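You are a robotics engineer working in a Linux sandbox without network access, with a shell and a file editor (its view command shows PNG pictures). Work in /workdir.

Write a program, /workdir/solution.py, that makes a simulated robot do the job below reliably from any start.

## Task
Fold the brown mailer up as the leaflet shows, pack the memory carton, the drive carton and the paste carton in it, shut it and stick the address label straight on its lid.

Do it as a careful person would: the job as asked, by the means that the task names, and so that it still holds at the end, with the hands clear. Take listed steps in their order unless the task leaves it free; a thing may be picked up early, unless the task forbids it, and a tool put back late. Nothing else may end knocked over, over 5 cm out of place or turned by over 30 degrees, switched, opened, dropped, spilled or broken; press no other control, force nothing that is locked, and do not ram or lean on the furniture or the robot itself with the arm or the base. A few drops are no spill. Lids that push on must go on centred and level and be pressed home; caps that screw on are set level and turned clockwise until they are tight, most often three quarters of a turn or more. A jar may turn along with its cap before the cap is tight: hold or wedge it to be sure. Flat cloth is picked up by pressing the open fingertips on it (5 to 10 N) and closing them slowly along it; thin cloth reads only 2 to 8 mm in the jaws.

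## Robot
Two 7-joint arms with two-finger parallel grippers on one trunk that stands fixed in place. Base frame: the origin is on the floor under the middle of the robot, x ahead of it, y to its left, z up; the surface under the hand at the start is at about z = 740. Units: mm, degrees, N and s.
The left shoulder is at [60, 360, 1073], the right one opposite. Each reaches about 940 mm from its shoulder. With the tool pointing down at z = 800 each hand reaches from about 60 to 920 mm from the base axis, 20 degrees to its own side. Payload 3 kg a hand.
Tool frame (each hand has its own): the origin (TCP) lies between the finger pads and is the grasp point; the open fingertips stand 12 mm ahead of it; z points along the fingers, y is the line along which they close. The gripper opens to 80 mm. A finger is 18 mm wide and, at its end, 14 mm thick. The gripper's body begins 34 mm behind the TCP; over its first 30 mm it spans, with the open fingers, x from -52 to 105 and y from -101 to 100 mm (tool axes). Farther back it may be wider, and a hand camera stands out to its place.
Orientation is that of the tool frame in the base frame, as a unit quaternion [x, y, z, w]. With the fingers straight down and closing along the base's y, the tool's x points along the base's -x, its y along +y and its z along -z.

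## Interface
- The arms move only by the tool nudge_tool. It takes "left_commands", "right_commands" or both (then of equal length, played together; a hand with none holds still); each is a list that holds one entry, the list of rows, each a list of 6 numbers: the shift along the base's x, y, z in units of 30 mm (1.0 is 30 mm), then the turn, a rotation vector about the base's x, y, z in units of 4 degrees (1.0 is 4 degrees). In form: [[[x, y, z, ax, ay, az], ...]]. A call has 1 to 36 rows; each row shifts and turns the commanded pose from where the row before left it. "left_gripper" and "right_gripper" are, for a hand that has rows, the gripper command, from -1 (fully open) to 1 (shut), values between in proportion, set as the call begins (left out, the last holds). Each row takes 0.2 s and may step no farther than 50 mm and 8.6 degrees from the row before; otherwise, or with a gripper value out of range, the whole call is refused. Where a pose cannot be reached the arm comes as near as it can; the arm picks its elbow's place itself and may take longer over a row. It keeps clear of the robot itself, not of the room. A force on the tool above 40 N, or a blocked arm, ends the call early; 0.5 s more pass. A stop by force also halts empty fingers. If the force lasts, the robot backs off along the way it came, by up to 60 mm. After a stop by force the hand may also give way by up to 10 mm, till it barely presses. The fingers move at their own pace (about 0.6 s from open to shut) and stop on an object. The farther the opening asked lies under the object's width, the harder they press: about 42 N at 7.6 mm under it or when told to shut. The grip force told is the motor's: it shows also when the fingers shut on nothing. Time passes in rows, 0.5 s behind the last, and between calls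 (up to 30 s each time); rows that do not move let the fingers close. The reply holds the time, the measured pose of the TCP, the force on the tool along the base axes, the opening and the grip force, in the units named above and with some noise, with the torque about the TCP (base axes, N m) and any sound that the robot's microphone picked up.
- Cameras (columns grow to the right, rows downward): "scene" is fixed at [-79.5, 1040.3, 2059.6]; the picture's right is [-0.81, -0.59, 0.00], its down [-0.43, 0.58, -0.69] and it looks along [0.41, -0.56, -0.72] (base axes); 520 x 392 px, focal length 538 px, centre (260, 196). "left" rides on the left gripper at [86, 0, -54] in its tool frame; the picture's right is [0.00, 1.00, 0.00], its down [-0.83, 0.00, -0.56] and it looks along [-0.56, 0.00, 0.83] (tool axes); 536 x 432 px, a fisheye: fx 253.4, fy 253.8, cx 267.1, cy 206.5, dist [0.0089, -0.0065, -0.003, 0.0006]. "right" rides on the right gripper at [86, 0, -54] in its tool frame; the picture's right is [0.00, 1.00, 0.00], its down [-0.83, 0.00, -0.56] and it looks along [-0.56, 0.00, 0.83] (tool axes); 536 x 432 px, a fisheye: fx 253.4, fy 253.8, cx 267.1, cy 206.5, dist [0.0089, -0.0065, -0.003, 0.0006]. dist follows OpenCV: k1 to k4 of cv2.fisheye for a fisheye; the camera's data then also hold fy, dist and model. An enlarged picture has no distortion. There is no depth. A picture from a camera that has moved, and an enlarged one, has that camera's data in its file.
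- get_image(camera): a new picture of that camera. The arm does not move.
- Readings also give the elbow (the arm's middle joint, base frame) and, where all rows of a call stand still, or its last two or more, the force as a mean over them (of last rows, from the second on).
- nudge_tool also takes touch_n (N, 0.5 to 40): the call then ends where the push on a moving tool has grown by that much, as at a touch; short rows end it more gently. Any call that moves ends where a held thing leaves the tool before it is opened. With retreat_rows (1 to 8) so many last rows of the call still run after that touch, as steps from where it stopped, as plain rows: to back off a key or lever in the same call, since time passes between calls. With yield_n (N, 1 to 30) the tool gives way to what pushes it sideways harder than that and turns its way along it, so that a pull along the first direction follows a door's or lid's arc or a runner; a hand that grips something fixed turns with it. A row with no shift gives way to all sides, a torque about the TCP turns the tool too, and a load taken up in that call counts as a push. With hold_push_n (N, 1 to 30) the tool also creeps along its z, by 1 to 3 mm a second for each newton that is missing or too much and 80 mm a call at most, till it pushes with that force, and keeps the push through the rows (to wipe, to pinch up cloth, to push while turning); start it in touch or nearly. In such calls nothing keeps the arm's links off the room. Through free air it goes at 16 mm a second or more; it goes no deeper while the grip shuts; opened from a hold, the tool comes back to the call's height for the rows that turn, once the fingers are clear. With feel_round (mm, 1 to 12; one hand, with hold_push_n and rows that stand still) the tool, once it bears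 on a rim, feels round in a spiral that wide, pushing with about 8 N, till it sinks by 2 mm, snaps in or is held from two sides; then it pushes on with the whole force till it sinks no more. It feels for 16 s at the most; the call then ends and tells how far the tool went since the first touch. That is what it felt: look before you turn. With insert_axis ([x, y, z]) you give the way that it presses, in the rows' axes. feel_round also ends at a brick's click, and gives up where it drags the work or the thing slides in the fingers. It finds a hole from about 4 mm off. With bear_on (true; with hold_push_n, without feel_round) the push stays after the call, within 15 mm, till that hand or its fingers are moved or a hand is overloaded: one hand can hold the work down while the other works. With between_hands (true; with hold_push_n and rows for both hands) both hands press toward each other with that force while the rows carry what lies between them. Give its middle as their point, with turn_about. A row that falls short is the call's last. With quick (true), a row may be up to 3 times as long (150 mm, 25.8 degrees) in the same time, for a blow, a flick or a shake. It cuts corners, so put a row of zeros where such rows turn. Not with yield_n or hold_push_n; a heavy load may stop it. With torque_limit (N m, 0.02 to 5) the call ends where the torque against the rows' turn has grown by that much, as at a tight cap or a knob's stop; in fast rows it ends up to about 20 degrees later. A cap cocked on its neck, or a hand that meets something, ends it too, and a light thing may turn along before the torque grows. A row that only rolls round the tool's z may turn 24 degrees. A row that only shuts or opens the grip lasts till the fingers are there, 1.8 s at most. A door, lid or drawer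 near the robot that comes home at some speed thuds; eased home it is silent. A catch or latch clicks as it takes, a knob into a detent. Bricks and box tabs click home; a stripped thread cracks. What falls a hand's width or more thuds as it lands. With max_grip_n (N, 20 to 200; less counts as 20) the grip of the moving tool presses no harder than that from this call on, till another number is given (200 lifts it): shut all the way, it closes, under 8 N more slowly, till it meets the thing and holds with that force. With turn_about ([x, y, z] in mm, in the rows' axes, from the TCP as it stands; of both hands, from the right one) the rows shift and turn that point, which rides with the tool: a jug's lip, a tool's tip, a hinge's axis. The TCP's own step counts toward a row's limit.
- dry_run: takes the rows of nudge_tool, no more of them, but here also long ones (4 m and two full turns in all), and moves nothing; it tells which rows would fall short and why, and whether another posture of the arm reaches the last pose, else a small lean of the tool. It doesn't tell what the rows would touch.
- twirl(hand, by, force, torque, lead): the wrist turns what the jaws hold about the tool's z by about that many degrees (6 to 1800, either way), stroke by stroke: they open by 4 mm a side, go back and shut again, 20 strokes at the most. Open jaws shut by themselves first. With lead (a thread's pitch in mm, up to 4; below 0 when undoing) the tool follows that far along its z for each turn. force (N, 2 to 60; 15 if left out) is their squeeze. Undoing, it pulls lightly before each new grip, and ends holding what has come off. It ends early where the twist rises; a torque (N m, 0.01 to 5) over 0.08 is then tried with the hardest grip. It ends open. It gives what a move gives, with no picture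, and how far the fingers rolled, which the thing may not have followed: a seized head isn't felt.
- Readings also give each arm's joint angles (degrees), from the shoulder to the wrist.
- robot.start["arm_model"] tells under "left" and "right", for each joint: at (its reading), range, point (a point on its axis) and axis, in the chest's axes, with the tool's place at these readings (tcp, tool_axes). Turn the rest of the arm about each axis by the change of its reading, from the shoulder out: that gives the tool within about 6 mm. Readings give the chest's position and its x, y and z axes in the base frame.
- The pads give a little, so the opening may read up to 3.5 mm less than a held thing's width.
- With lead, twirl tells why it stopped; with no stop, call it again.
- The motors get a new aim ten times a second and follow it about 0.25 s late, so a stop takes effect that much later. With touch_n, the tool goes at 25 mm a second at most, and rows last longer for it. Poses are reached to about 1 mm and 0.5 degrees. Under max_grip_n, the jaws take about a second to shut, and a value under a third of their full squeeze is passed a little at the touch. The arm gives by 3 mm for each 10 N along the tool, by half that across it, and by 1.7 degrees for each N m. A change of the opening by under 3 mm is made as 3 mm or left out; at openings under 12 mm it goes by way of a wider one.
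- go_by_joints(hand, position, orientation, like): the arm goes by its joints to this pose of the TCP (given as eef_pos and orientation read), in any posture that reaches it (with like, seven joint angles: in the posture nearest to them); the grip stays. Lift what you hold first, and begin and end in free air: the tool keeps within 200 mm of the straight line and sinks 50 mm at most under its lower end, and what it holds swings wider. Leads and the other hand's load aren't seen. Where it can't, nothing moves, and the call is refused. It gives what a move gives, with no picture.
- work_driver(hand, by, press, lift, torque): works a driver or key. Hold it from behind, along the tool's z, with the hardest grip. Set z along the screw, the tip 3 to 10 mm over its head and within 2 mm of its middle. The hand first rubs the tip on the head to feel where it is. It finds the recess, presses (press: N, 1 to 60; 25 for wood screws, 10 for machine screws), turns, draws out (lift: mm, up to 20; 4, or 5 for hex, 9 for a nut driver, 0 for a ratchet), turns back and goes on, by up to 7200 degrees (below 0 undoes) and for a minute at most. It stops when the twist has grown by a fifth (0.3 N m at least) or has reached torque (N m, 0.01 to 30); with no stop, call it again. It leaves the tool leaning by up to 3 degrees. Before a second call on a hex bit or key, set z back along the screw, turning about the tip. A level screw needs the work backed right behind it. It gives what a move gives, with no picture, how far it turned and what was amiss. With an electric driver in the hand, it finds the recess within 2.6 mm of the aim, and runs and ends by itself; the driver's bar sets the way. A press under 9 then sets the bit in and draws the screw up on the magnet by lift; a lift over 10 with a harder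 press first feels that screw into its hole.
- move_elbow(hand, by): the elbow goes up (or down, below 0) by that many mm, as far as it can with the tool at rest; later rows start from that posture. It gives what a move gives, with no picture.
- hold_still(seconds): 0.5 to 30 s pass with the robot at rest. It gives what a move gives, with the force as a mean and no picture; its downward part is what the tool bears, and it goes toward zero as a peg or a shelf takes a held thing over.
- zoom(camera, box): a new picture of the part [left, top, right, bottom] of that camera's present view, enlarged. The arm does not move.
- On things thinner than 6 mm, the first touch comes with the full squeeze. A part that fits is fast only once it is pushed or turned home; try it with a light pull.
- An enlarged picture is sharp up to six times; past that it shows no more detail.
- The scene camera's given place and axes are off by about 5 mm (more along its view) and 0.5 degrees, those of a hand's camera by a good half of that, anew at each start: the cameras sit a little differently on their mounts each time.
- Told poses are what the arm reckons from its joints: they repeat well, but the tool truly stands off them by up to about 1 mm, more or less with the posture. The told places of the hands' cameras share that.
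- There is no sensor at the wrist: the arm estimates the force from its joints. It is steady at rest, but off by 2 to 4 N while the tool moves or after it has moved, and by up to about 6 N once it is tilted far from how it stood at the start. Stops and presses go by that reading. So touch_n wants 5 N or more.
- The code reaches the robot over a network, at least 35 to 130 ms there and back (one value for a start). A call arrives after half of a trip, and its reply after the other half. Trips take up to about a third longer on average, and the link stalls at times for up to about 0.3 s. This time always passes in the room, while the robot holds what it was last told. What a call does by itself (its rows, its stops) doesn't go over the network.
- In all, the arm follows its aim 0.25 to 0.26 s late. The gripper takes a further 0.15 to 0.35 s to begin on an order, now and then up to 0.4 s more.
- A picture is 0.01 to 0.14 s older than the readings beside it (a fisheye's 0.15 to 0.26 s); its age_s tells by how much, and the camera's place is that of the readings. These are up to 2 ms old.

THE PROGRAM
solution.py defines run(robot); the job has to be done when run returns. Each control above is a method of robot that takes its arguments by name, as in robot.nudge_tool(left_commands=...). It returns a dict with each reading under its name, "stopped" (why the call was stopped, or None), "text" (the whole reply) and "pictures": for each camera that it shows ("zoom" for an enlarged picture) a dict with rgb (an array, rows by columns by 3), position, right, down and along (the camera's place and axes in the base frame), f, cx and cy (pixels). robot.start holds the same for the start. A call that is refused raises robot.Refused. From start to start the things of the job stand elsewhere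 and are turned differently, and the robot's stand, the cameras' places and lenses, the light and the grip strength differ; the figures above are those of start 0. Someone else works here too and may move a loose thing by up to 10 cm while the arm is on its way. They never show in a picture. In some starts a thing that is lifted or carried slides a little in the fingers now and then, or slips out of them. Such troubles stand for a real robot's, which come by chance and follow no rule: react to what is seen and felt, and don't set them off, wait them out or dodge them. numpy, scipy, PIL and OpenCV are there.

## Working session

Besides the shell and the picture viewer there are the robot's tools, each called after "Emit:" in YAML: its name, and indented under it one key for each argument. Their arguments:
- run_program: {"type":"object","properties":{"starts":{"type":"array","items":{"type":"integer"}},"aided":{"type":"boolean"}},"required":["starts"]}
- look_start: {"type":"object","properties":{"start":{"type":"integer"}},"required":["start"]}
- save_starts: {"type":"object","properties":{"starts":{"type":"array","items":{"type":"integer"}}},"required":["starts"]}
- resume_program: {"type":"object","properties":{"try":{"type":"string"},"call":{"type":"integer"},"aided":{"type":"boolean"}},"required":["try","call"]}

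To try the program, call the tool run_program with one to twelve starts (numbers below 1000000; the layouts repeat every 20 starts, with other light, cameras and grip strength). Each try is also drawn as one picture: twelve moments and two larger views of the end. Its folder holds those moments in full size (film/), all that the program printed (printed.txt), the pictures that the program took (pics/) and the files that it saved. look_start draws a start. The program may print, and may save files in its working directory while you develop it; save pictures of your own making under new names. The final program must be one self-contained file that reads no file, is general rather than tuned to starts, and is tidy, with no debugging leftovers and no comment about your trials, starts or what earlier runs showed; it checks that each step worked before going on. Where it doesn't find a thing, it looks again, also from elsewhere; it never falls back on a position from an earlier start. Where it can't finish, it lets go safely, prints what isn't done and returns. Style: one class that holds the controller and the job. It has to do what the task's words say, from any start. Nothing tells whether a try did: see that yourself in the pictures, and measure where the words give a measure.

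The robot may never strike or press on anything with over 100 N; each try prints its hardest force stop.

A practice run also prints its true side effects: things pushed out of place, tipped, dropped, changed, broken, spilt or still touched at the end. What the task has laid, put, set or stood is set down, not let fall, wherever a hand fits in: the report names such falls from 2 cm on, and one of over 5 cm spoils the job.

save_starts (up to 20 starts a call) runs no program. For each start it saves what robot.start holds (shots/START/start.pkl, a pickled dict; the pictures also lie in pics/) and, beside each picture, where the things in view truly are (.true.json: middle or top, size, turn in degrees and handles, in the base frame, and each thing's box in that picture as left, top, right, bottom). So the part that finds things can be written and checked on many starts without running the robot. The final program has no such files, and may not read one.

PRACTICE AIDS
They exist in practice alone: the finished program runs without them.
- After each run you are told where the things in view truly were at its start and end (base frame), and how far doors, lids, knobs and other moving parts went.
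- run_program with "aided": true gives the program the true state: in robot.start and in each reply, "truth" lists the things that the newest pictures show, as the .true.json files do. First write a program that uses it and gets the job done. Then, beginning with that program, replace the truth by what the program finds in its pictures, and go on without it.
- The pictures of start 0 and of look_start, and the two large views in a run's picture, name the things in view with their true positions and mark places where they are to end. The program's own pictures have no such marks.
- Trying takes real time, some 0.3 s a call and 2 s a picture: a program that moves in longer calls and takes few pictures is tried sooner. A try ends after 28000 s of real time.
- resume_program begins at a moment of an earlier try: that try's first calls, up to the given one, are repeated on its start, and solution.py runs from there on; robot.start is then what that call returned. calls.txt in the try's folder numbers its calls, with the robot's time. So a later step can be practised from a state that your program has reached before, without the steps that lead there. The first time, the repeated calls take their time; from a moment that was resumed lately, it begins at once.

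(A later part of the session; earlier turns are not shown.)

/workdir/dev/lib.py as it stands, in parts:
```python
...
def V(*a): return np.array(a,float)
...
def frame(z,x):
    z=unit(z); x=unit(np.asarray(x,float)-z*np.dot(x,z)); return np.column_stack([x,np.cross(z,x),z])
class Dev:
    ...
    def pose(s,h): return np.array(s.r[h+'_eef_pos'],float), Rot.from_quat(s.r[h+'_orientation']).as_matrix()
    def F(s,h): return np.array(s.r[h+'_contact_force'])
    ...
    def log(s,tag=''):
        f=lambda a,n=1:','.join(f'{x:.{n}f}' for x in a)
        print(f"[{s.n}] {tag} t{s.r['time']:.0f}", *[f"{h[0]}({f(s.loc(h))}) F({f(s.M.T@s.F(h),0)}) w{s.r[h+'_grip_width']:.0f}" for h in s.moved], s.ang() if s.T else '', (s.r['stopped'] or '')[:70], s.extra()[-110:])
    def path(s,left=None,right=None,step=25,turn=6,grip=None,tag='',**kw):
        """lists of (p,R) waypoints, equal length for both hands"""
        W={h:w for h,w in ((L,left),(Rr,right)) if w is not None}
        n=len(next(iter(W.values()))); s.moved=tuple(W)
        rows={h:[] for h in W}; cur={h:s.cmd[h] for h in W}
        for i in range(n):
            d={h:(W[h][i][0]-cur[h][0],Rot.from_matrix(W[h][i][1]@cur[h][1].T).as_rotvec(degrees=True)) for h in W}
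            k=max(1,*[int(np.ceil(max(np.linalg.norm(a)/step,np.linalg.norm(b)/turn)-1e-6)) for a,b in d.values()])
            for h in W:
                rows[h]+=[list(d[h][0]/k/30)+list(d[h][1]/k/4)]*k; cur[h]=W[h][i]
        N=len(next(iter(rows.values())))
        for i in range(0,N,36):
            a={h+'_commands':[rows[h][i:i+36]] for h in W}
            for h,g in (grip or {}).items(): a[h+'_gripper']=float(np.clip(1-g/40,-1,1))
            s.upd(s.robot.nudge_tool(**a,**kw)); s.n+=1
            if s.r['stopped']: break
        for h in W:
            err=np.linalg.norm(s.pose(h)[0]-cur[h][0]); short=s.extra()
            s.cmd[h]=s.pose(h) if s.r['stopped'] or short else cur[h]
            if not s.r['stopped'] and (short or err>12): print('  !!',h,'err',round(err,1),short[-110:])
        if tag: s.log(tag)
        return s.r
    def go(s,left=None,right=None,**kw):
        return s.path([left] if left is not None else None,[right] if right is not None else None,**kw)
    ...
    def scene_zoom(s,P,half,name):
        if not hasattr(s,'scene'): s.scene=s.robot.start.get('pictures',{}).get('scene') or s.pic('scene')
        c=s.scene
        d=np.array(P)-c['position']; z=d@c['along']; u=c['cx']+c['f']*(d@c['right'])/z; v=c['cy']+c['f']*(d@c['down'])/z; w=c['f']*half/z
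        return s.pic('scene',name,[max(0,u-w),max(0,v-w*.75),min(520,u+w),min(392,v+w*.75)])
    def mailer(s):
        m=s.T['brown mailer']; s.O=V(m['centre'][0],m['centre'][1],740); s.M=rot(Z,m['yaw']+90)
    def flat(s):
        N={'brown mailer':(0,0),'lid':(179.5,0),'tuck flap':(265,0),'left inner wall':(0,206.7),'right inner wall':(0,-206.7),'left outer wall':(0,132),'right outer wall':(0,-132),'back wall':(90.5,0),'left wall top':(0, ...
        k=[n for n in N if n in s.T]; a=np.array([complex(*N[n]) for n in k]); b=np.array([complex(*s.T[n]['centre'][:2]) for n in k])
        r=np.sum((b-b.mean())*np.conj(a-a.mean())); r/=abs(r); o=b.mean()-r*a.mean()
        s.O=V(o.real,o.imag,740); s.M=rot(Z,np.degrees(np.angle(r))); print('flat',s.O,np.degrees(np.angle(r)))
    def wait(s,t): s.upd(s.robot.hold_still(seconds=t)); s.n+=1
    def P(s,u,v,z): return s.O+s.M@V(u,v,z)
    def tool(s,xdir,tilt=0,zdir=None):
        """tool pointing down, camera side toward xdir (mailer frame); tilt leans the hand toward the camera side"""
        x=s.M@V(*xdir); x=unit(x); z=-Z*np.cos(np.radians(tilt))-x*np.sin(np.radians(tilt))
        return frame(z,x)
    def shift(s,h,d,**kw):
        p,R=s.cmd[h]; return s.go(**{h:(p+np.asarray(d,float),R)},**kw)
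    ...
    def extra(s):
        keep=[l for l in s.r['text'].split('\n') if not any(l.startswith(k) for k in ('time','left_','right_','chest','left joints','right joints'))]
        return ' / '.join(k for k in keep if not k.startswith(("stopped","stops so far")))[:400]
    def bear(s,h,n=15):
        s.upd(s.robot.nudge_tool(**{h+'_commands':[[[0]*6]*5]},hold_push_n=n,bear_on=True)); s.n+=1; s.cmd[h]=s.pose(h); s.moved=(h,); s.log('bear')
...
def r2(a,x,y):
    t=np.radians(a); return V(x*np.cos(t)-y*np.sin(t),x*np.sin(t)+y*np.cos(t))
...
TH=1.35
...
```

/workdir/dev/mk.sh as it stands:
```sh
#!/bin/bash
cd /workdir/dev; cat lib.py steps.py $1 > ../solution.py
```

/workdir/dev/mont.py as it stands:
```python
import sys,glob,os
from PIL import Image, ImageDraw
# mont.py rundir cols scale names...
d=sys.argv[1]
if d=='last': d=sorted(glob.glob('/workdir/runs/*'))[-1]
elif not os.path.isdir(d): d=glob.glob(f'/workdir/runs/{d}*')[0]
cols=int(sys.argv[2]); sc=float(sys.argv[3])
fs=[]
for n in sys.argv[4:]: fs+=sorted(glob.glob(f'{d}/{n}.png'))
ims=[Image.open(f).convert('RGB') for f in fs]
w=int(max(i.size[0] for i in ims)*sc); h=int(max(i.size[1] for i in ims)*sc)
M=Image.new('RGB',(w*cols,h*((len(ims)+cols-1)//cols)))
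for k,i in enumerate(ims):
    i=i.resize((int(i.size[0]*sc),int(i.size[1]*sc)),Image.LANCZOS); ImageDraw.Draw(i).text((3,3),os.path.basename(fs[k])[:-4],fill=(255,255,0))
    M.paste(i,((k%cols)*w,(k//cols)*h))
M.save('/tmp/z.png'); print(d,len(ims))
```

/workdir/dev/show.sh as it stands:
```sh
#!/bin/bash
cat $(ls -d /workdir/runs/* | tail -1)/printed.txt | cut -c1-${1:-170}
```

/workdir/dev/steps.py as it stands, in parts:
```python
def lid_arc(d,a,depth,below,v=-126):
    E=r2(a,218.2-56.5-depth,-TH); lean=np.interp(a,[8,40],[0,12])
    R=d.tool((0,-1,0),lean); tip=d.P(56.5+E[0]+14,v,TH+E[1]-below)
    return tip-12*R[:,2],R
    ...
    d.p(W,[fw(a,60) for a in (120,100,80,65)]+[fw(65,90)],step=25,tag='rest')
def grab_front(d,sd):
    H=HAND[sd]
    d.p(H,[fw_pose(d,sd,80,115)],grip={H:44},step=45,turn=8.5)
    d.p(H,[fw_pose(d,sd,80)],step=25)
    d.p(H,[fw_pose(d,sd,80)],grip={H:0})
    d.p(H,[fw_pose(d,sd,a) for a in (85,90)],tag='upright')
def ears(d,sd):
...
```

Emit:
run_program:
  starts: [11]
  aided: true

```text
start 11: the program ran to its end; ended at 96 s after 41 calls; force stops 1, the hardest at 40 N; side effects: none; picture: runs/022_start11/film.png
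truly, at the start (base frame, mm): brown mailer middle [428.0, 93.0, 741.0], turned -80.0 degrees; memory carton middle [384.0, -212.0, 748.0], turned 17.0 degrees; brown mailer inside top [431.0, 93.0, 743.0], turned -80.0 degrees; drive carton middle [577.0, -258.0, 748.0], turned 14.0 degrees; paste carton middle [723.0, -181.0, 748.0], turned 47.0 degrees; address label middle [685.0, 341.0, 815.0], turned -119.0 degrees; brown mailer left back ear middle [493.0, 227.0, 741.0], turned to 0.0 degrees (shut 90.0, open 0.0); brown mailer back wall middle [517.0, 109.0, 741.0], turned to -0.0 degrees (shut 90.0, open 0.0); brown mailer left outer wall middle [404.0, 223.0, 741.0], turned to -0.0 degrees (shut 90.0, open 0.0); brown mailer left lid wing middle [584.0, 235.0, 741.0], turned to 0.0 degrees (shut 90.0, open 0.0); brown mailer lid middle [604.0, 125.0, 741.0], turned to -0.0 degrees (shut 90.0, open 0.0); brown mailer left wall top middle [397.0, 260.0, 741.0], turned to 0.0 degrees (shut 90.0, open 0.0); brown mailer left inner wall middle [390.0, 296.0, 741.0], turned to 0.0 degrees (shut 90.0, open 0.0); brown mailer left front ear middle [318.0, 194.0, 741.0], turned to -0.0 degrees (shut 90.0, open 0.0); brown mailer front wall middle [339.0, 76.0, 741.0], turned to 0.0 degrees (shut 90.0, open 0.0); brown mailer right back ear middle [537.0, -9.0, 741.0], turned to 0.0 degrees (shut 90.0, open 0.0)
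truly, at the end (base frame, mm): brown mailer middle [430.0, 93.0, 741.0], turned -79.0 degrees; memory carton middle [384.0, -212.0, 748.0], turned 17.0 degrees; brown mailer inside top [434.0, 94.0, 743.0], turned -79.0 degrees; drive carton middle [577.0, -258.0, 748.0], turned 14.0 degrees; paste carton middle [723.0, -181.0, 748.0], turned 47.0 degrees; address label middle [685.0, 341.0, 815.0], turned -119.0 degrees; brown mailer right front ear middle [367.0, -41.0, 749.0], turned to 0.0 degrees (shut 90.0, open 0.0); brown mailer front wall middle [343.0, 76.0, 749.0], turned to 12.8 degrees (shut 90.0, open 0.0); brown mailer left front ear middle [320.0, 194.0, 749.0], turned to 0.0 degrees (shut 90.0, open 0.0); brown mailer right outer wall middle [456.0, -37.0, 742.0], turned to 0.1 degrees (shut 90.0, open 0.0); brown mailer left outer wall middle [405.0, 223.0, 742.0], turned to 0.0 degrees (shut 90.0, open 0.0); brown mailer left wall top middle [398.0, 260.0, 742.0], turned to -0.2 degrees (shut 90.0, open 0.0); brown mailer right wall top middle [463.0, -73.0, 742.0], turned to -0.1 degrees (shut 90.0, open 0.0); brown mailer left inner wall middle [391.0, 296.0, 741.0], turned to 0.2 degrees (shut 90.0, open 0.0); brown mailer right inner wall middle [470.0, -109.0, 742.0], turned to -0.1 degrees (shut 90.0, open 0.0); brown mailer right back ear middle [541.0, -7.0, 742.0], turned to 0.0 degrees (shut 90.0, open 0.0)
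truly, parts that move: brown mailer left back ear turns from 90 (shut) to 0 (open) degrees: 0 at the start, 0 to 0 on the way, 0 at the end; brown mailer back wall turns from 90 (shut) to 0 (open) degrees: -0 at the start, -0 to 6.7 on the way, 0.5 at the end; brown mailer left outer wall turns from 90 (shut) to 0 (open) degrees: -0 at the start, -4.5 to 0.1 on the way, 0 at the end; brown mailer left lid wing turns from 90 (shut) to 0 (open) degrees: 0 at the start, -0.1 to 0 on the way, -0.1 at the end; brown mailer lid turns from 90 (shut) to 0 (open) degrees: -0 at the start, -1.2 to 4.7 on the way, -1.1 at the end; brown mailer left wall top turns from 90 (shut) to 0 (open) degrees: 0 at the start, -1.2 to 3.5 on the way, -0.2 at the end; brown mailer left inner wall turns from 90 (shut) to 0 (open) degrees: 0 at the start, 0 to 4.4 on the way, 0.2 at the end; brown mailer left front ear turns from 90 (shut) to 0 (open) degrees: -0 at the start, -0 to -0 on the way, 0 at the end
flat [427.7  92.9 740. ] 10.402880576088176
[3] bear t6 l(-27.7,9.8,16.3) F(-5,4,24) w66  | M [428, 92, 741] -80 t0  
[4] press t8 r(229.8,-125.7,13.6) F(6,0,0) w0  | M [428, 92, 741] -80 t0  
[5] a10 t9 r(227.0,-126.0,40.3) F(4,1,0) w0 BW=7 L=5 RLW=4 | M [428, 92, 741] -80 t0  
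[6] a30 t11 r(207.3,-127.8,91.9) F(1,0,0) w0  | M [428, 92, 741] -80 t0  
[7] a60 t12 r(150.1,-128.8,145.9) F(-0,1,-0) w0  | M [428, 92, 741] -80 t0  
[8] a105 t15 r(30.0,-128.1,154.5) F(2,-0,1) w0  | M [428, 92, 741] -80 t0  
[10] rest t20 r(185.1,-127.8,115.0) F(0,0,2) w0  | M [428, 92, 741] -80 t0  
[13] bear t26 l(-1.1,192.2,15.0) F(-1,3,28) w66  | M [428, 93, 742] -80 t0  
[14] over t30 r(-43.4,-127.7,116.8) F(0,1,2) w0  | M [428, 93, 742] -80 t0  
[16] rest t38 r(138.8,-128.2,147.7) F(1,-1,2) w0  | M [428, 93, 742] -80 t0  
[18] press t43 r(-137.5,60.2,13.0) F(-3,0,1) w0  | M [428, 93, 742] -80 t0  
[19] a20 t45 r(-135.9,60.7,34.4) F(-3,1,-1) w0 FW=8 LIW=4 LOW=-4 LWT=4 | M [429, 94, 757] -79 t3  
[20] a90 t48 r(-72.2,60.4,76.6) F(-1,1,1) w0 FW=13 | M [431, 93, 742] -79 t0  
[21] a130 t50 r(-34.3,60.1,61.4) F(0,0,1) w0 FW=13 | M [431, 93, 742] -79 t0  
[22] 134 t51 r(-30.5,60.1,58.2) F(1,1,1) w0 FW=13 | M [431, 93, 742] -79 t0  
[24] rest t58 r(-110.3,59.9,95.4) F(-0,2,-1) w0 FW=13 | M [431, 93, 742] -79 t0  
[29] upright t66 r(-56.8,-64.4,59.5) F(1,1,1) w0 FW=13 | M [430, 93, 741] -79 t0  
[30] behind t68 l(98.2,135.0,37.2) F(-1,1,0) w0 FW=13 | M [430, 93, 741] -79 t0  
[31] b30 t72 l(50.3,142.2,37.2) F(-1,0,1) w0 FW=13 | M [430, 93, 741] -79 t0  
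[32] b60 t73 l(33.5,129.1,41.6) F(1,0,-0) w0 FW=13 | M [430, 93, 741] -79 t0  
[33] b90 t75 l(35.9,112.2,46.0) F(-1,1,-2) w0 FW=13 | M [430, 93, 741] -79 t0  
[34] b132 t76 l(36.3,88.4,46.1) F(-1,1,-1) w0 FW=13 | M [430, 93, 741] -79 t0  
[36] rest t83 l(10.3,149.6,104.3) F(-2,0,-2) w0 FW=13 | M [430, 93, 741] -79 t0  
[38] ear130 t90 l(-22.1,89.7,49.7) F(-1,1,-1) w0 FW=13 | M [430, 93, 741] -79 t0  
[40] rest t96 l(-45.6,128.1,104.5) F(-1,1,-0) w0 FW=13 | M [430, 93, 741] -79 t0
```

```bash
cd /workdir; dev/show.sh 150 | head -20
```

```text
flat [427.7  92.9 740. ] 10.402880576088176
[3] bear t6 l(-27.7,9.8,16.3) F(-5,4,24) w66  | M [428, 92, 741] -80 t0  
[4] press t8 r(229.8,-125.7,13.6) F(6,0,0) w0  | M [428, 92, 741] -80 t0  
[5] a10 t9 r(227.0,-126.0,40.3) F(4,1,0) w0 BW=7 L=5 RLW=4 | M [428, 92, 741] -80 t0  
[6] a30 t11 r(207.3,-127.8,91.9) F(1,0,0) w0  | M [428, 92, 741] -80 t0  
[7] a60 t12 r(150.1,-128.8,145.9) F(-0,1,-0) w0  | M [428, 92, 741] -80 t0  
[8] a105 t15 r(30.0,-128.1,154.5) F(2,-0,1) w0  | M [428, 92, 741] -80 t0  
[10] rest t20 r(185.1,-127.8,115.0) F(0,0,2) w0  | M [428, 92, 741] -80 t0  
[13] bear t26 l(-1.1,192.2,15.0) F(-1,3,28) w66  | M [428, 93, 742] -80 t0  
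[14] over t30 r(-43.4,-127.7,116.8) F(0,1,2) w0  | M [428, 93, 742] -80 t0  
[16] rest t38 r(138.8,-128.2,147.7) F(1,-1,2) w0  | M [428, 93, 742] -80 t0  
[18] press t43 r(-137.5,60.2,13.0) F(-3,0,1) w0  | M [428, 93, 742] -80 t0  
[19] a20 t45 r(-135.9,60.7,34.4) F(-3,1,-1) w0 FW=8 LIW=4 LOW=-4 LWT=4 | M [429, 94, 757] -79 t3  
[20] a90 t48 r(-72.2,60.4,76.6) F(-1,1,1) w0 FW=13 | M [431, 93, 742] -79 t0  
[21] a130 t50 r(-34.3,60.1,61.4) F(0,0,1) w0 FW=13 | M [431, 93, 742] -79 t0  
[22] 134 t51 r(-30.5,60.1,58.2) F(1,1,1) w0 FW=13 | M [431, 93, 742] -79 t0  
[24] rest t58 r(-110.3,59.9,95.4) F(-0,2,-1) w0 FW=13 | M [431, 93, 742] -79 t0  
[29] upright t66 r(-56.8,-64.4,59.5) F(1,1,1) w0 FW=13 | M [430, 93, 741] -79 t0  
[30] behind t68 l(98.2,135.0,37.2) F(-1,1,0) w0 FW=13 | M [430, 93, 741] -79 t0  
[31] b30 t72 l(50.3,142.2,37.2) F(-1,0,1) w0 FW=13 | M [430, 93, 741] -79 t0  
```

```bash
cd /workdir; python3 - <<'E'
s=open('dev/lib.py').read()
s=s.replace("""            if s.r['stopped']: break
""","""            if s.r['stopped']:
                if not tag: print('  STOP',s.n,s.r['stopped'][:80])
                break
""")
s=s.replace("""    def flat(s):""","""    def dry(s,h,W):
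        cur=s.cmd[h]; rows=[]
        for p,R in W:
            rows.append(list((p-cur[0])/30)+list(Rot.from_matrix(R@cur[1].T).as_rotvec(degrees=True)/4)); cur=(p,R)
        return s.robot.dry_run(**{h+'_commands':[rows]})
    def flat(s):""")
open('dev/lib.py','w').write(s)
E
cat >> dev/steps.py <<'E'
def hold_wing(d,a,w,phi=0,rho=47,cam=-1,sd=-1):
    e1=V(np.cos(np.radians(a)),0,np.sin(np.radians(a))); n=V(-e1[2],0,e1[0])
    wd=np.cos(np.radians(w))*sd*Y+np.sin(np.radians(w))*n
    p=V(56.5,sd*87,TH)+134*e1+rho*wd; c,s=np.cos(np.radians(phi)),np.sin(np.radians(phi))
    return d.P(*p),d.M@frame(-(c*wd+s*e1),cam*(c*e1-s*wd))
E
cat > dev/e15.py <<'E'
def run(robot):
    d=Dev(robot)
    for cam in (-1,1):
      for phi in (0,30):
        for x,y in ((350,-100),(350,100),(450,0),(450,170),(555,100),(555,-50)):
            d.O=V(x,y,740); d.M=np.eye(3)
            W=[(d.P(190,-130,150),d.tool((0,-1,0))),hold_wing(d,0,68,0,90,cam)]+[hold_wing(d,a,np.interp(a,[0,100],[68,0]),np.interp(a,[50,120],[0,phi]),47,cam) for a in range(0,136,15)]
            r=d.dry(Rr,W); print(cam,phi,x,y,r['text'][:230].replace('\n',' / '))
E
dev/mk.sh e15.py
```

```text
(no output)
```

Emit:
run_program:
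  starts: [11]
  aided: true

```text
start 11: the program ran to its end; ended at 1 s after 24 calls; force stops 0; side effects: none; picture: runs/023_start11/film.png
truly, at the start (base frame, mm): brown mailer middle [428.0, 93.0, 741.0], turned -80.0 degrees; memory carton middle [384.0, -212.0, 748.0], turned 17.0 degrees; brown mailer inside top [431.0, 93.0, 743.0], turned -80.0 degrees; drive carton middle [577.0, -258.0, 748.0], turned 14.0 degrees; paste carton middle [723.0, -181.0, 748.0], turned 47.0 degrees; address label middle [685.0, 341.0, 815.0], turned -119.0 degrees; brown mailer left back ear middle [493.0, 227.0, 741.0], turned to 0.0 degrees (shut 90.0, open 0.0); brown mailer back wall middle [517.0, 109.0, 741.0], turned to -0.0 degrees (shut 90.0, open 0.0); brown mailer left outer wall middle [404.0, 223.0, 741.0], turned to -0.0 degrees (shut 90.0, open 0.0); brown mailer left lid wing middle [584.0, 235.0, 741.0], turned to 0.0 degrees (shut 90.0, open 0.0); brown mailer lid middle [604.0, 125.0, 741.0], turned to -0.0 degrees (shut 90.0, open 0.0); brown mailer left wall top middle [397.0, 260.0, 741.0], turned to 0.0 degrees (shut 90.0, open 0.0); brown mailer left inner wall middle [390.0, 296.0, 741.0], turned to 0.0 degrees (shut 90.0, open 0.0); brown mailer left front ear middle [318.0, 194.0, 741.0], turned to -0.0 degrees (shut 90.0, open 0.0); brown mailer front wall middle [339.0, 76.0, 741.0], turned to 0.0 degrees (shut 90.0, open 0.0); brown mailer right back ear middle [537.0, -9.0, 741.0], turned to 0.0 degrees (shut 90.0, open 0.0)
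truly, at the end (base frame, mm): brown mailer middle [428.0, 93.0, 741.0], turned -80.0 degrees; memory carton middle [384.0, -212.0, 748.0], turned 17.0 degrees; brown mailer inside top [431.0, 93.0, 743.0], turned -80.0 degrees; drive carton middle [577.0, -258.0, 748.0], turned 14.0 degrees; paste carton middle [723.0, -181.0, 748.0], turned 47.0 degrees; address label middle [685.0, 341.0, 815.0], turned -119.0 degrees; brown mailer left back ear middle [493.0, 227.0, 741.0], turned to 0.0 degrees (shut 90.0, open 0.0); brown mailer back wall middle [517.0, 109.0, 741.0], turned to -0.0 degrees (shut 90.0, open 0.0); brown mailer left outer wall middle [404.0, 223.0, 741.0], turned to -0.0 degrees (shut 90.0, open 0.0); brown mailer left lid wing middle [584.0, 235.0, 741.0], turned to 0.0 degrees (shut 90.0, open 0.0); brown mailer lid middle [604.0, 125.0, 741.0], turned to -0.0 degrees (shut 90.0, open 0.0); brown mailer left wall top middle [397.0, 260.0, 741.0], turned to 0.0 degrees (shut 90.0, open 0.0); brown mailer left inner wall middle [390.0, 296.0, 741.0], turned to 0.0 degrees (shut 90.0, open 0.0); brown mailer left front ear middle [318.0, 194.0, 741.0], turned to -0.0 degrees (shut 90.0, open 0.0); brown mailer front wall middle [339.0, 76.0, 741.0], turned to 0.0 degrees (shut 90.0, open 0.0); brown mailer right back ear middle [537.0, -9.0, 741.0], turned to 0.0 degrees (shut 90.0, open 0.0)
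truly, parts that move: brown mailer left back ear turns from 90 (shut) to 0 (open) degrees: 0 at the start, 0 to 0 on the way, 0 at the end; brown mailer back wall turns from 90 (shut) to 0 (open) degrees: -0 at the start, -0 to -0 on the way, -0 at the end; brown mailer left outer wall turns from 90 (shut) to 0 (open) degrees: -0 at the start, -0 to -0 on the way, -0 at the end; brown mailer left lid wing turns from 90 (shut) to 0 (open) degrees: 0 at the start, 0 to 0 on the way, 0 at the end; brown mailer lid turns from 90 (shut) to 0 (open) degrees: -0 at the start, -0 to -0 on the way, -0 at the end; brown mailer left wall top turns from 90 (shut) to 0 (open) degrees: 0 at the start, 0 to 0 on the way, 0 at the end; brown mailer left inner wall turns from 90 (shut) to 0 (open) degrees: 0 at the start, 0 to 0 on the way, 0 at the end; brown mailer left front ear turns from 90 (shut) to 0 (open) degrees: -0 at the start, -0 to -0 on the way, -0 at the end
reach
-1 0 450 170 every row is in reach
-1 0 555 100 every row is in reach
-1 0 555 -50 every row is in reach
-1 30 350 -100 every row is in reach
-1 30 350 100 right hand would fall short: row 12 (row 12: joint 7 at its end (1 is at the shoulder); short by 24.0 mm and 11.0 degrees; another posture of the arm reaches the last pose)
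-1 30 450 0 every row is in reach
-1 30 450 170 right hand would fall short: row 11, 12 (row 11: joint 6 at its end (1 is at the shoulder); short by 4.0 mm and 2.0 degrees; another posture of the arm reaches the last pose)
-1 30 555 100 every row is in reach
-1 30 555 -50 every row is in reach
1 0 350 -100 right hand would fall short: row 9, 10, 11, 12 (row 9: joint 5, 6 at its end (1 is at the shoulder); short by 18.0 mm and 12.0 degrees; another posture of the arm reaches the last pose)
1 0 350 100 right hand would fall short: row 7, 8, 9, 10, 11, 12 (row 7: joint 2, 5 at its end (1 is at the shoulder); short by 15.0 mm and 10.0 degrees; another posture of the arm reaches the last pose)
1 0 450 0 right hand would fall short: row 9, 10, 11, 12 (row 9: joint 2, 5, 6 at its end (1 is at the shoulder); short by 4.0 mm and 3.0 degrees; another posture of the arm reaches the last pose)
1 0 450 170 right hand would fall short: row 12 (row 12: joint 2, 7 at its end (1 is at the shoulder); short by 19.0 mm and 8.0 degrees; another posture of the arm reaches the last pose)
1 0 555 100 right hand would fall short: row 9, 10, 11, 12 (row 9: joint 2, 6 at its end (1 is at the shoulder); short by 16.0 mm and 12.0 degrees; another posture of the arm reaches the last pose)
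1 0 555 -50 right hand would fall short: row 7, 8, 9, 10, 11, 12 (row 7: joint 2, 7 at its end (1 is at the shoulder); short by 6.0 mm and 5.0 degrees; another posture of the arm reaches the last pose)
1 30 350 -100 every row is in reach
1 30 350 100 right hand would fall short: row 12 (row 12: joint 2, 5 at its end (1 is at the shoulder); short by 23.0 mm and 10.0 degrees; another posture of the arm reaches the last pose)
1 30 450 0 every row is in reach
1 30 450 170 right hand would fall short: row 12 (row 12: joint 2, 5 at its end (1 is at the shoulder); short by 14.0 mm and 6.0 degrees; another posture of the arm reaches the last pose)
1 30 555 100 every row is in reach
1 30 555 -50 right hand would fall short: row 8, 9, 10, 11, 12 (row 8: joint 2, 7 at its end (1 is at the shoulder); short by 28.0 mm and 18.0 degrees; another posture of the arm reaches the last pose)
```

```bash
cd /workdir; dev/show.sh 200 | head -4
```

```text
-1 0 350 -100 every row is in reach
-1 0 350 100 every row is in reach
-1 0 450 0 every row is in reach
-1 0 450 170 every row is in reach
```

```bash
cd /workdir; python3 - <<'E'
s=open('dev/steps.py').read()
i=s.index('def lid_arc'); j=s.index('def grab_front')
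s='''def walls(d):
    H,W=L,Rr; RH=d.tool((0,1,0),12); RW=d.tool((-1,0,0)); v=30
    def fw(a,r,below=0):
        E=r2(a,r,-TH); return d.P(-56.5-E[0]-9,v,TH+E[1]+12-below),RW
    d.go(**{H:(d.P(135,25,100),RH),W:(d.P(-146,v-40,120),RW)},grip={W:0,H:66},step=48,turn=8.5)
    d.go(**{H:(d.P(135,25,18),RH),W:(d.P(-146,v,17),RW)},step=25); d.bear(H,30)
    d.p(W,[fw(0,75,.2),fw(0,65,.2)],step=4,tag='press')
    for A in ((4,8,12,16,20),range(25,91,5),range(95,134,5)):
        d.p(W,[fw(a,np.interp(a,[0,40,70,100],[65,65.5,66.5,60])) for a in A],step=8,tag=f'a{A[-1]}')
    d.p(W,[fw(134,60)],step=3,tag='134')
    d.wait(4)
    d.p(W,[fw(a,60) for a in (120,100,80,65)]+[fw(65,100)],step=25,tag='rest')
    RW=d.tool((0,-1,0))
    def wing(a,r,below=0):
        E=r2(a,r,-TH); return d.P(191,-87-E[0]-9,TH+E[1]+12-below),RW
    d.p(W,[(d.P(-100,-150,110),d.tool((-1,-1,0))),(d.P(191,-166,70),RW),(d.P(191,-166,17),RW)],step=45,turn=8.5)
    d.p(W,[wing(0,66,.2),wing(0,56,.2)],step=4,tag='press')
    for A in ((4,8,12,16,20),range(25,106,5)):
        d.p(W,[wing(a,np.interp(a,[0,40,70,100],[56,56.5,57.5,54])) for a in A],step=8,tag=f'w{A[-1]}')
    d.p(W,[wing(105,75),wing(70,100)],step=25,tag='free')
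    RH=d.tool((0,1,0))
    d.shift(H,V(0,0,25))
    d.p(H,[(d.P(60,192,90),RH),(d.P(0,192,17),RH)],step=40,turn=8.5); d.bear(H,30)
def lift_back(d):
    W=Rr
    d.p(W,[hold_wing(d,0,62,0,95)],grip={W:44},step=40,turn=8.5)
    d.p(W,[hold_wing(d,0,62)],step=20,tag='in')
    d.p(W,[hold_wing(d,0,62)],grip={W:0},tag='grasp')
    wf=lambda a:np.interp(a,[0,100],[62,0])
    for A in ((5,10,15,20),(28,36,44,52,60),(68,76,84,92,100),(108,116,124,130,134)):
        d.p(W,[hold_wing(d,a,wf(a)) for a in A],step=25,turn=8.5,tag=f'c{A[-1]}')
    d.wait(4)
    d.scene_zoom(d.P(0,0,60),260,'c0')
    d.p(W,[hold_wing(d,a,0) for a in range(126,77,-8)],step=25,turn=8.5,tag='back')
    d.p(W,[hold_wing(d,78,0)],grip={W:30})
    d.p(W,[hold_wing(d,78,0,0,100)],step=25,tag='off')
    d.p(W,[(d.P(20,-230,190),d.tool((0,-1,0),0))],step=40,turn=8.5)
'''+s[j:]
open('dev/steps.py','w').write(s)
E
cat > dev/e14.py <<'E'
def run(robot):
    d=Dev(robot); d.flat()
    walls(d); lift_back(d)
    d.shift(L,V(0,0,80),step=40); d.mailer(); grab_front(d,-1)
    ears(d,1)
    d.scene_zoom(d.P(0,0,60),200,'c1')
E
dev/mk.sh e14.py
```

```text
(no output)
```

Emit:
run_program:
  starts: [11]
  aided: true

```text
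start 11: the program ran to its end; ended at 101 s after 48 calls; force stops 1, the hardest at 40 N; side effects: none; picture: runs/024_start11/film.png
truly, at the start (base frame, mm): brown mailer middle [428.0, 93.0, 741.0], turned -80.0 degrees; memory carton middle [384.0, -212.0, 748.0], turned 17.0 degrees; brown mailer inside top [431.0, 93.0, 743.0], turned -80.0 degrees; drive carton middle [577.0, -258.0, 748.0], turned 14.0 degrees; paste carton middle [723.0, -181.0, 748.0], turned 47.0 degrees; address label middle [685.0, 341.0, 815.0], turned -119.0 degrees; brown mailer left back ear middle [493.0, 227.0, 741.0], turned to 0.0 degrees (shut 90.0, open 0.0); brown mailer back wall middle [517.0, 109.0, 741.0], turned to -0.0 degrees (shut 90.0, open 0.0); brown mailer left outer wall middle [404.0, 223.0, 741.0], turned to -0.0 degrees (shut 90.0, open 0.0); brown mailer left lid wing middle [584.0, 235.0, 741.0], turned to 0.0 degrees (shut 90.0, open 0.0); brown mailer lid middle [604.0, 125.0, 741.0], turned to -0.0 degrees (shut 90.0, open 0.0); brown mailer left wall top middle [397.0, 260.0, 741.0], turned to 0.0 degrees (shut 90.0, open 0.0); brown mailer left inner wall middle [390.0, 296.0, 741.0], turned to 0.0 degrees (shut 90.0, open 0.0); brown mailer left front ear middle [318.0, 194.0, 741.0], turned to -0.0 degrees (shut 90.0, open 0.0); brown mailer front wall middle [339.0, 76.0, 741.0], turned to 0.0 degrees (shut 90.0, open 0.0); brown mailer right back ear middle [537.0, -9.0, 741.0], turned to 0.0 degrees (shut 90.0, open 0.0)
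truly, at the end (base frame, mm): brown mailer middle [433.0, 92.0, 742.0], turned -80.0 degrees; memory carton middle [384.0, -212.0, 748.0], turned 17.0 degrees; brown mailer inside top [437.0, 93.0, 743.0], turned -80.0 degrees; drive carton middle [577.0, -258.0, 748.0], turned 14.0 degrees; paste carton middle [723.0, -181.0, 748.0], turned 47.0 degrees; address label middle [685.0, 341.0, 815.0], turned -119.0 degrees; brown mailer right front ear middle [369.0, -41.0, 754.0], turned to -0.0 degrees (shut 90.0, open 0.0); brown mailer front wall middle [346.0, 77.0, 754.0], turned to 22.2 degrees (shut 90.0, open 0.0); brown mailer left front ear middle [326.0, 195.0, 754.0], turned to 0.0 degrees (shut 90.0, open 0.0); brown mailer left outer wall middle [409.0, 223.0, 742.0], turned to 0.1 degrees (shut 90.0, open 0.0); brown mailer left wall top middle [402.0, 259.0, 742.0], turned to -0.9 degrees (shut 90.0, open 0.0); brown mailer left inner wall middle [396.0, 295.0, 742.0], turned to 0.9 degrees (shut 90.0, open 0.0); brown mailer right outer wall middle [456.0, -38.0, 742.0], turned to 0.3 degrees (shut 90.0, open 0.0); brown mailer right wall top middle [463.0, -75.0, 742.0], turned to -0.0 degrees (shut 90.0, open 0.0); brown mailer left back ear middle [499.0, 226.0, 742.0], turned to 0.2 degrees (shut 90.0, open 0.0); brown mailer right inner wall middle [470.0, -111.0, 742.0], turned to -0.0 degrees (shut 90.0, open 0.0)
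truly, parts that move: brown mailer left back ear turns from 90 (shut) to 0 (open) degrees: 0 at the start, 0 to 0.2 on the way, 0.2 at the end; brown mailer back wall turns from 90 (shut) to 0 (open) degrees: -0 at the start, -0 to 5.9 on the way, 0 at the end; brown mailer left outer wall turns from 90 (shut) to 0 (open) degrees: -0 at the start, -0 to 0.6 on the way, 0.1 at the end; brown mailer left lid wing turns from 90 (shut) to 0 (open) degrees: 0 at the start, 0 to 0.3 on the way, 0.3 at the end; brown mailer lid turns from 90 (shut) to 0 (open) degrees: -0 at the start, -0 to 0.1 on the way, -0 at the end; brown mailer left wall top turns from 90 (shut) to 0 (open) degrees: 0 at the start, -0.9 to 0 on the way, -0.9 at the end; brown mailer left inner wall turns from 90 (shut) to 0 (open) degrees: 0 at the start, 0 to 1 on the way, 0.9 at the end; brown mailer left front ear turns from 90 (shut) to 0 (open) degrees: -0 at the start, -0 to -0 on the way, 0 at the end
y 5.0 mm and 0.0 degrees)
  !! right err 51.2 
[8] 134 t17 r(-72.2,30.3,76.8) F(-0,1,-0) w0 FW=22 | M [433, 92, 742] -80 t0  
  !! right err 50.5 
[10] rest t24 r(-156.0,29.5,121.8) F(0,1,2) w0 FW=22 | M [433, 92, 742] -80 t0  
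  !! right err 50.3 
  !! right err 51.3 
[12] press t29 r(143.5,-151.6,31.0) F(0,-1,2) w0  | M [433, 92, 742] -80 t0  
  !! right err 50.8 
[13] w20 t30 r(143.9,-148.8,50.4) F(0,1,0) w0  | M [433, 92, 742] -80 t0  
  !! right err 51.0 
[14] w105 t34 r(143.8,-83.0,85.0) F(2,-1,1) w0  | M [433, 92, 742] -80 t0  
  !! right err 51.2 
[15] free t36 r(143.4,-130.6,125.7) F(1,0,3) w0  | M [433, 92, 742] -80 t0  
  !! left err 14.1 
  STOP 17 stopped in row 8 (left hand): the force on the tool passed its limit at 40 N (th
[18] bear t40 l(10.0,189.5,15.0) F(-7,5,32) w66  | M [432, 92, 742] -80 t0  
  !! right err 50.4 
  !! right err 50.6 
[20] in t44 r(143.4,-108.9,61.2) F(1,1,2) w44  | M [432, 92, 742] -80 t0  
  !! right err 50.9 
[21] grasp t46 r(143.3,-109.0,61.7) F(-1,1,2) w0  | M [432, 92, 742] -80 t0  
  !! right err 50.2 
[22] c20 t48 r(123.4,-115.4,98.8) F(-0,-1,2) w0  | M [432, 92, 742] -80 t0  
  !! right err 50.0 
[23] c60 t51 r(59.7,-128.8,145.1) F(2,-1,1) w0  | M [433, 92, 742] -80 t0  
  !! right err 50.1 
[24] c100 t54 r(-13.6,-133.8,151.1) F(1,-1,0) w0  | M [433, 92, 742] -80 t0  
  !! right err 49.8 
[25] c134 t56 r(-82.9,-133.1,116.0) F(2,-1,0) w0 FW=22 | M [433, 92, 742] -80 t0  
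  !! right err 50.3 
[28] back t62 r(37.6,-133.5,151.1) F(1,-0,0) w0  | M [433, 92, 742] -80 t0  
  !! right err 50.0 
  !! right err 50.3 
[30] off t64 r(37.4,-186.6,150.5) F(2,-1,0) w30  | M [433, 92, 742] -80 t0  
  !! right err 48.9 
  !! right err 49.1 
  !! right err 49.3 
  !! right err 48.9 
  !! right err 49.2 
[36] upright t75 r(-102.1,-65.6,76.8) F(-2,-0,-1) w0 FW=22 | M [433, 92, 742] -80 t0  
[37] behind t77 l(97.9,133.7,33.7) F(-1,2,0) w0 FW=22 | M [433, 92, 742] -80 t0  
[38] b30 t79 l(51.0,142.3,34.8) F(-0,2,-1) w0 FW=22 | M [433, 92, 742] -80 t0  
[39] b60 t81 l(32.7,128.6,38.1) F(-1,0,-1) w0 FW=22 | M [433, 92, 742] -80 t0  
[40] b90 t82 l(36.1,111.7,43.6) F(0,0,-1) w0 FW=22 | M [433, 92, 742] -80 t0  
[41] b132 t84 l(36.6,89.3,43.9) F(-1,1,-1) w0 FW=22 | M [433, 92, 742] -80 t0  
[43] rest t90 l(10.2,150.3,101.7) F(-1,2,-2) w0 FW=22 | M [433, 92, 742] -80 t0  
[45] ear130 t94 l(-22.0,90.4,46.0) F(-1,1,-1) w0 FW=22 | M [433, 92, 742] -80 t0  
[47] rest t101 l(-45.4,129.0,101.3) F(-1,0,-1) w0 FW=22 | M [433, 92, 742] -80 t0
```

```bash
cd /workdir; python3 dev/mont.py last 2 1 'c?'
```

```text
/workdir/runs/024_start11 2
```

```bash
cd /workdir; dev/show.sh 250 | head -14
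```

```text
flat [427.7  92.9 740. ] 10.402880576088176
[3] bear t6 l(135.7,23.6,16.3) F(-7,8,28) w66  | M [428, 92, 742] -80 t0  
[4] press t7 r(-132.5,30.5,12.4) F(-6,0,2) w0  | M [428, 92, 742] -80 t0  
[5] a20 t9 r(-130.7,29.8,34.3) F(-7,0,-1) w0 BW=6 FW=2 | M [429, 92, 747] -80 t6  
  !! right err 5.5 ched as far as the arm can: row 14 (row 14: the arm would meet the other arm; short by 5.0 mm and 0.0 degrees)
[6] a90 t12 r(-72.2,30.3,76.8) F(0,1,-0) w0 FW=22 | M [433, 92, 742] -80 t0  ched as far as the arm can: row 14 (row 14: the arm would meet the other arm; short by 5.0 mm and 0.0 degrees)
  !! right err 47.4 oached as far as the arm can: row 1 (row 1: the arm would meet the other arm; short by 5.0 mm and 0.0 degrees)
[7] a130 t13 r(-72.3,30.4,76.9) F(-0,1,-0) w0 FW=22 | M [433, 92, 742] -80 t0  oached as far as the arm can: row 1 (row 1: the arm would meet the other arm; short by 5.0 mm and 0.0 degrees)
  !! right err 51.2 
[8] 134 t17 r(-72.2,30.3,76.8) F(-0,1,-0) w0 FW=22 | M [433, 92, 742] -80 t0  
  !! right err 50.5 
[10] rest t24 r(-156.0,29.5,121.8) F(0,1,2) w0 FW=22 | M [433, 92, 742] -80 t0  
  !! right err 50.3 
  !! right err 51.3 
```

```bash
cd /workdir; python3 - <<'E'
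s=open('dev/lib.py').read()
old=s[s.index("        for h in W:\n            err="):s.index("        if tag: s.log(tag)")]
new='''        for h in W:
            p,R=s.pose(h); err=np.linalg.norm(p-cur[h][0]); short=s.extra(); f=np.linalg.norm(s.F(h))
            ea=Rot.from_matrix(R@cur[h][1].T).magnitude()*57.3
            lost=err>2.5+.4*max(f-3,0) or (f<5 and ea>2)
            s.cmd[h]=(p,R) if s.r['stopped'] or short or lost else cur[h]
            if not s.r['stopped'] and (short or lost): print('  !!',s.n,h,'err',round(err,1),round(ea,1),short[-90:])
            if short and 'would meet' in short or 'at its end' in short: s.log('short'); raise SystemExit
'''
s=s.replace(old,new)
open('dev/lib.py','w').write(s)
s=open('dev/steps.py').read()
i=s.index('def walls'); j=s.index('def lift_back')
s='''def walls(d):
    H,W=L,Rr; RH=d.tool((0,1,0),12); RW=d.tool((0,-1,0)); v=-55
    def fw(a,r,below=0):
        E=r2(a,r,-TH); R=d.tool((0,-1,0),np.interp(a,[30,90],[0,10])); return d.P(-56.5-E[0]-14,v,TH+E[1]-below)-12*R[:,2],R
    d.go(**{H:(d.P(94,60,100),RH),W:(d.P(-150,v-20,100),RW)},grip={W:0,H:80},step=48,turn=8.5)
    d.go(**{H:(d.P(94,60,18),RH),W:(d.P(-150,v,17),RW)},step=25); d.bear(H,30)
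    d.p(W,[fw(0,73,.2),fw(0,63.5,.2)],step=4,tag='press')
    for A in ((4,8,12,16,20),range(25,91,5),range(95,134,5)):
        d.p(W,[fw(a,np.interp(a,[0,40,70,100],[63.5,64.5,66,60])) for a in A],step=8,tag=f'a{A[-1]}')
    d.p(W,[fw(134,60)],step=3,tag='134')
    d.wait(4)
    d.p(W,[fw(a,60) for a in (120,100,80,65)]+[fw(65,100)],step=25,tag='rest')
    def wing(a,r,below=0):
        E=r2(a,r,-TH); return d.P(191,-87-E[0]-9,TH+E[1]+12-below),RW
    d.p(W,[(d.P(-100,-150,110),RW),(d.P(191,-166,70),RW),(d.P(191,-166,17),RW)],step=45,turn=8.5)
    d.p(W,[wing(0,65,.2),wing(0,54.5,.2)],step=4,tag='press')
    for A in ((4,8,12,16,20),range(25,106,5)):
        d.p(W,[wing(a,np.interp(a,[0,40,70,100],[54.5,55.5,57,54])) for a in A],step=8,tag=f'w{A[-1]}')
    d.p(W,[wing(105,75),wing(70,100)],step=25,tag='free')
    RH=d.tool((0,1,0))
    d.shift(H,V(0,0,35))
    d.p(H,[(d.P(60,192,90),RH),(d.P(0,192,60),RH),(d.P(0,192,17),RH)],grip={H:66},step=40,turn=8.5); d.bear(H,30)
'''+s[j:]
open('dev/steps.py','w').write(s)
E
cat > dev/e14.py <<'E'
def run(robot):
    d=Dev(robot); d.flat()
    try:
        walls(d); lift_back(d)
        d.shift(L,V(0,0,80),step=40); d.mailer(); grab_front(d,-1)
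        ears(d,1)
        d.scene_zoom(d.P(0,0,60),200,'c1')
    except SystemExit: pass
E
dev/mk.sh e14.py
```

```text
(no output)
```

Emit:
run_program:
  starts: [11]
  aided: true

```text
start 11: the program ran to its end; ended at 95 s after 48 calls; force stops 1, the hardest at 40 N; side effects: none; picture: runs/025_start11/film.png
truly, at the start (base frame, mm): brown mailer middle [428.0, 93.0, 741.0], turned -80.0 degrees; memory carton middle [384.0, -212.0, 748.0], turned 17.0 degrees; brown mailer inside top [431.0, 93.0, 743.0], turned -80.0 degrees; drive carton middle [577.0, -258.0, 748.0], turned 14.0 degrees; paste carton middle [723.0, -181.0, 748.0], turned 47.0 degrees; address label middle [685.0, 341.0, 815.0], turned -119.0 degrees; brown mailer left back ear middle [493.0, 227.0, 741.0], turned to 0.0 degrees (shut 90.0, open 0.0); brown mailer back wall middle [517.0, 109.0, 741.0], turned to -0.0 degrees (shut 90.0, open 0.0); brown mailer left outer wall middle [404.0, 223.0, 741.0], turned to -0.0 degrees (shut 90.0, open 0.0); brown mailer left lid wing middle [584.0, 235.0, 741.0], turned to 0.0 degrees (shut 90.0, open 0.0); brown mailer lid middle [604.0, 125.0, 741.0], turned to -0.0 degrees (shut 90.0, open 0.0); brown mailer left wall top middle [397.0, 260.0, 741.0], turned to 0.0 degrees (shut 90.0, open 0.0); brown mailer left inner wall middle [390.0, 296.0, 741.0], turned to 0.0 degrees (shut 90.0, open 0.0); brown mailer left front ear middle [318.0, 194.0, 741.0], turned to -0.0 degrees (shut 90.0, open 0.0); brown mailer front wall middle [339.0, 76.0, 741.0], turned to 0.0 degrees (shut 90.0, open 0.0); brown mailer right back ear middle [537.0, -9.0, 741.0], turned to 0.0 degrees (shut 90.0, open 0.0)
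truly, at the end (base frame, mm): brown mailer middle [425.0, 54.0, 741.0], turned -84.0 degrees; memory carton middle [374.0, -223.0, 748.0], turned 16.0 degrees; brown mailer inside top [429.0, 55.0, 743.0], turned -84.0 degrees; drive carton middle [577.0, -258.0, 748.0], turned 14.0 degrees; paste carton middle [723.0, -181.0, 748.0], turned 47.0 degrees; address label middle [685.0, 341.0, 815.0], turned -119.0 degrees; brown mailer front wall middle [338.0, 46.0, 756.0], turned to 24.9 degrees (shut 90.0, open 0.0); brown mailer right front ear middle [351.0, -74.0, 755.0], turned to 0.0 degrees (shut 90.0, open 0.0); brown mailer left front ear middle [327.0, 165.0, 755.0], turned to -0.0 degrees (shut 90.0, open 0.0); brown mailer right outer wall middle [438.0, -78.0, 742.0], turned to 0.0 degrees (shut 90.0, open 0.0); brown mailer left wall top middle [408.0, 223.0, 742.0], turned to -0.0 degrees (shut 90.0, open 0.0); brown mailer left outer wall middle [412.0, 186.0, 742.0], turned to 0.0 degrees (shut 90.0, open 0.0); brown mailer back wall middle [497.0, 62.0, 772.0], turned to 61.7 degrees (shut 90.0, open 0.0); brown mailer left inner wall middle [404.0, 260.0, 742.0], turned to 0.0 degrees (shut 90.0, open 0.0); brown mailer right back ear middle [508.0, -58.0, 770.0], turned to -0.3 degrees (shut 90.0, open 0.0); brown mailer right wall top middle [441.0, -115.0, 742.0], turned to -0.0 degrees (shut 90.0, open 0.0)
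truly, parts that move: brown mailer left back ear turns from 90 (shut) to 0 (open) degrees: 0 at the start, 0 to 0.3 on the way, 0.2 at the end; brown mailer back wall turns from 90 (shut) to 0 (open) degrees: -0 at the start, -0 to 66.5 on the way, 61.7 at the end; brown mailer left outer wall turns from 90 (shut) to 0 (open) degrees: -0 at the start, -2.6 to 0.8 on the way, 0 at the end; brown mailer left lid wing turns from 90 (shut) to 0 (open) degrees: 0 at the start, 0 to 1.5 on the way, 1.4 at the end; brown mailer lid turns from 90 (shut) to 0 (open) degrees: -0 at the start, -0.1 to 15.5 on the way, 4 at the end; brown mailer left wall top turns from 90 (shut) to 0 (open) degrees: 0 at the start, -0.3 to 1.3 on the way, -0 at the end; brown mailer left inner wall turns from 90 (shut) to 0 (open) degrees: 0 at the start, 0 to 1.6 on the way, 0 at the end; brown mailer left front ear turns from 90 (shut) to 0 (open) degrees: -0 at the start, -0 to -0 on the way, -0 at the end
-8,9,28) w80  | M [428, 92, 742] -80 t0  
[4] press t8 r(-137.0,-55.2,12.1) F(-6,0,6) w0  | M [428, 92, 742] -79 t0  
[5] a20 t9 r(-134.0,-56.6,32.3) F(-6,-3,-0) w0 BW=4 FW=6 | M [430, 91, 746] -79 t4  
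[6] a90 t13 r(-72.4,-57.2,75.1) F(-1,1,1) w0 FW=25 | M [431, 91, 742] -79 t0  
[7] a130 t15 r(-33.9,-57.6,59.7) F(1,-1,1) w0 FW=25 | M [431, 91, 742] -79 t0  
[8] 134 t16 r(-29.6,-57.3,56.8) F(-1,-1,3) w0 FW=25 | M [431, 91, 742] -79 t0  
[10] rest t22 r(-114.7,-56.7,102.5) F(-0,2,0) w0 FW=25 | M [431, 91, 742] -79 t0  
[12] press t27 r(191.1,-155.5,12.1) F(0,-9,3) w0  | M [431, 91, 742] -79 t0  
[13] w20 t28 r(191.3,-152.5,30.3) F(1,-9,3) w0 RLW=18 | M [432, 91, 742] -79 t0  
[14] w105 t32 r(190.4,-81.1,70.0) F(-0,-0,11) w0 RLW=106 | M [432, 91, 741] -79 t0  
[15] free t34 r(190.5,-131.6,106.4) F(4,2,0) w0 RLW=52 | M [432, 91, 742] -79 t0  
  !! 16 left err 13.1 0.2 
[18] bear t38 l(0.5,191.9,15.4) F(-1,1,-2) w66 RLW=52 | M [431, 91, 742] -78 t0 stopped in row 2 (left hand): the force on the tool passed its limit a 
[20] in t42 r(190.7,-108.8,42.3) F(-0,-1,2) w44 RLW=52 | M [431, 91, 741] -78 t0  
[21] grasp t43 r(190.4,-108.3,41.8) F(-0,1,3) w3 RLW=62 | M [431, 91, 742] -78 t0  
[22] c20 t44 r(169.7,-116.9,80.1) F(0,1,-0) w3 BW=10 L=9 RLW=47 | M [428, 91, 750] -80 t3  
[23] c60 t47 r(106.2,-129.0,127.2) F(2,-1,0) w3 BW=44 L=16 RLW=22 | M [419, 91, 751] -82 t3  
[24] c100 t50 r(33.0,-133.2,132.6) F(2,-2,2) w3 L=15 RLW=-3 | M [415, 92, 743] -83 t1  
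[25] c134 t51 r(-38.4,-133.1,99.9) F(2,-3,6) w3 LOW=-3 | M [420, 92, 743] -81 t1  
[28] back t58 r(84.5,-133.6,131.7) F(2,-3,0) w3 L=4 | M [425, 90, 744] -79 t1  
[30] off t60 r(84.0,-186.4,131.9) F(2,-1,2) w30 RLW=16 | M [425, 90, 742] -79 t0  
[36] upright t69 r(-56.4,-64.6,57.3) F(0,-0,-0) w0 FW=25 | M [425, 90, 741] -79 t0  
[37] behind t71 l(97.7,134.3,44.5) F(-1,3,-1) w0 BW=66 FW=25 | M [426, 61, 741] -83 t0  
[38] b30 t73 l(50.0,143.6,44.5) F(2,0,-0) w0 BW=66 FW=25 | M [426, 61, 741] -83 t0  
[39] b60 t75 l(33.8,128.5,49.2) F(-1,1,-1) w0 BW=66 FW=25 | M [426, 61, 741] -83 t0  
[40] b90 t77 l(36.3,111.8,53.4) F(-1,0,0) w0 BW=66 FW=25 | M [426, 61, 741] -83 t0  
[41] b132 t78 l(36.2,89.0,53.4) F(-2,1,-2) w0 BW=62 FW=25 | M [425, 54, 741] -84 t0  
[43] rest t84 l(9.4,149.6,111.4) F(-0,2,-0) w0 BW=62 FW=25 | M [425, 54, 741] -84 t0  
[45] ear130 t89 l(-22.3,89.9,56.5) F(-1,1,-1) w0 BW=62 FW=25 | M [425, 54, 741] -84 t0  
[47] rest t95 l(-46.1,128.8,111.8) F(-1,1,-1) w0 BW=62 FW=25 | M [425, 54, 741] -84 t0
```

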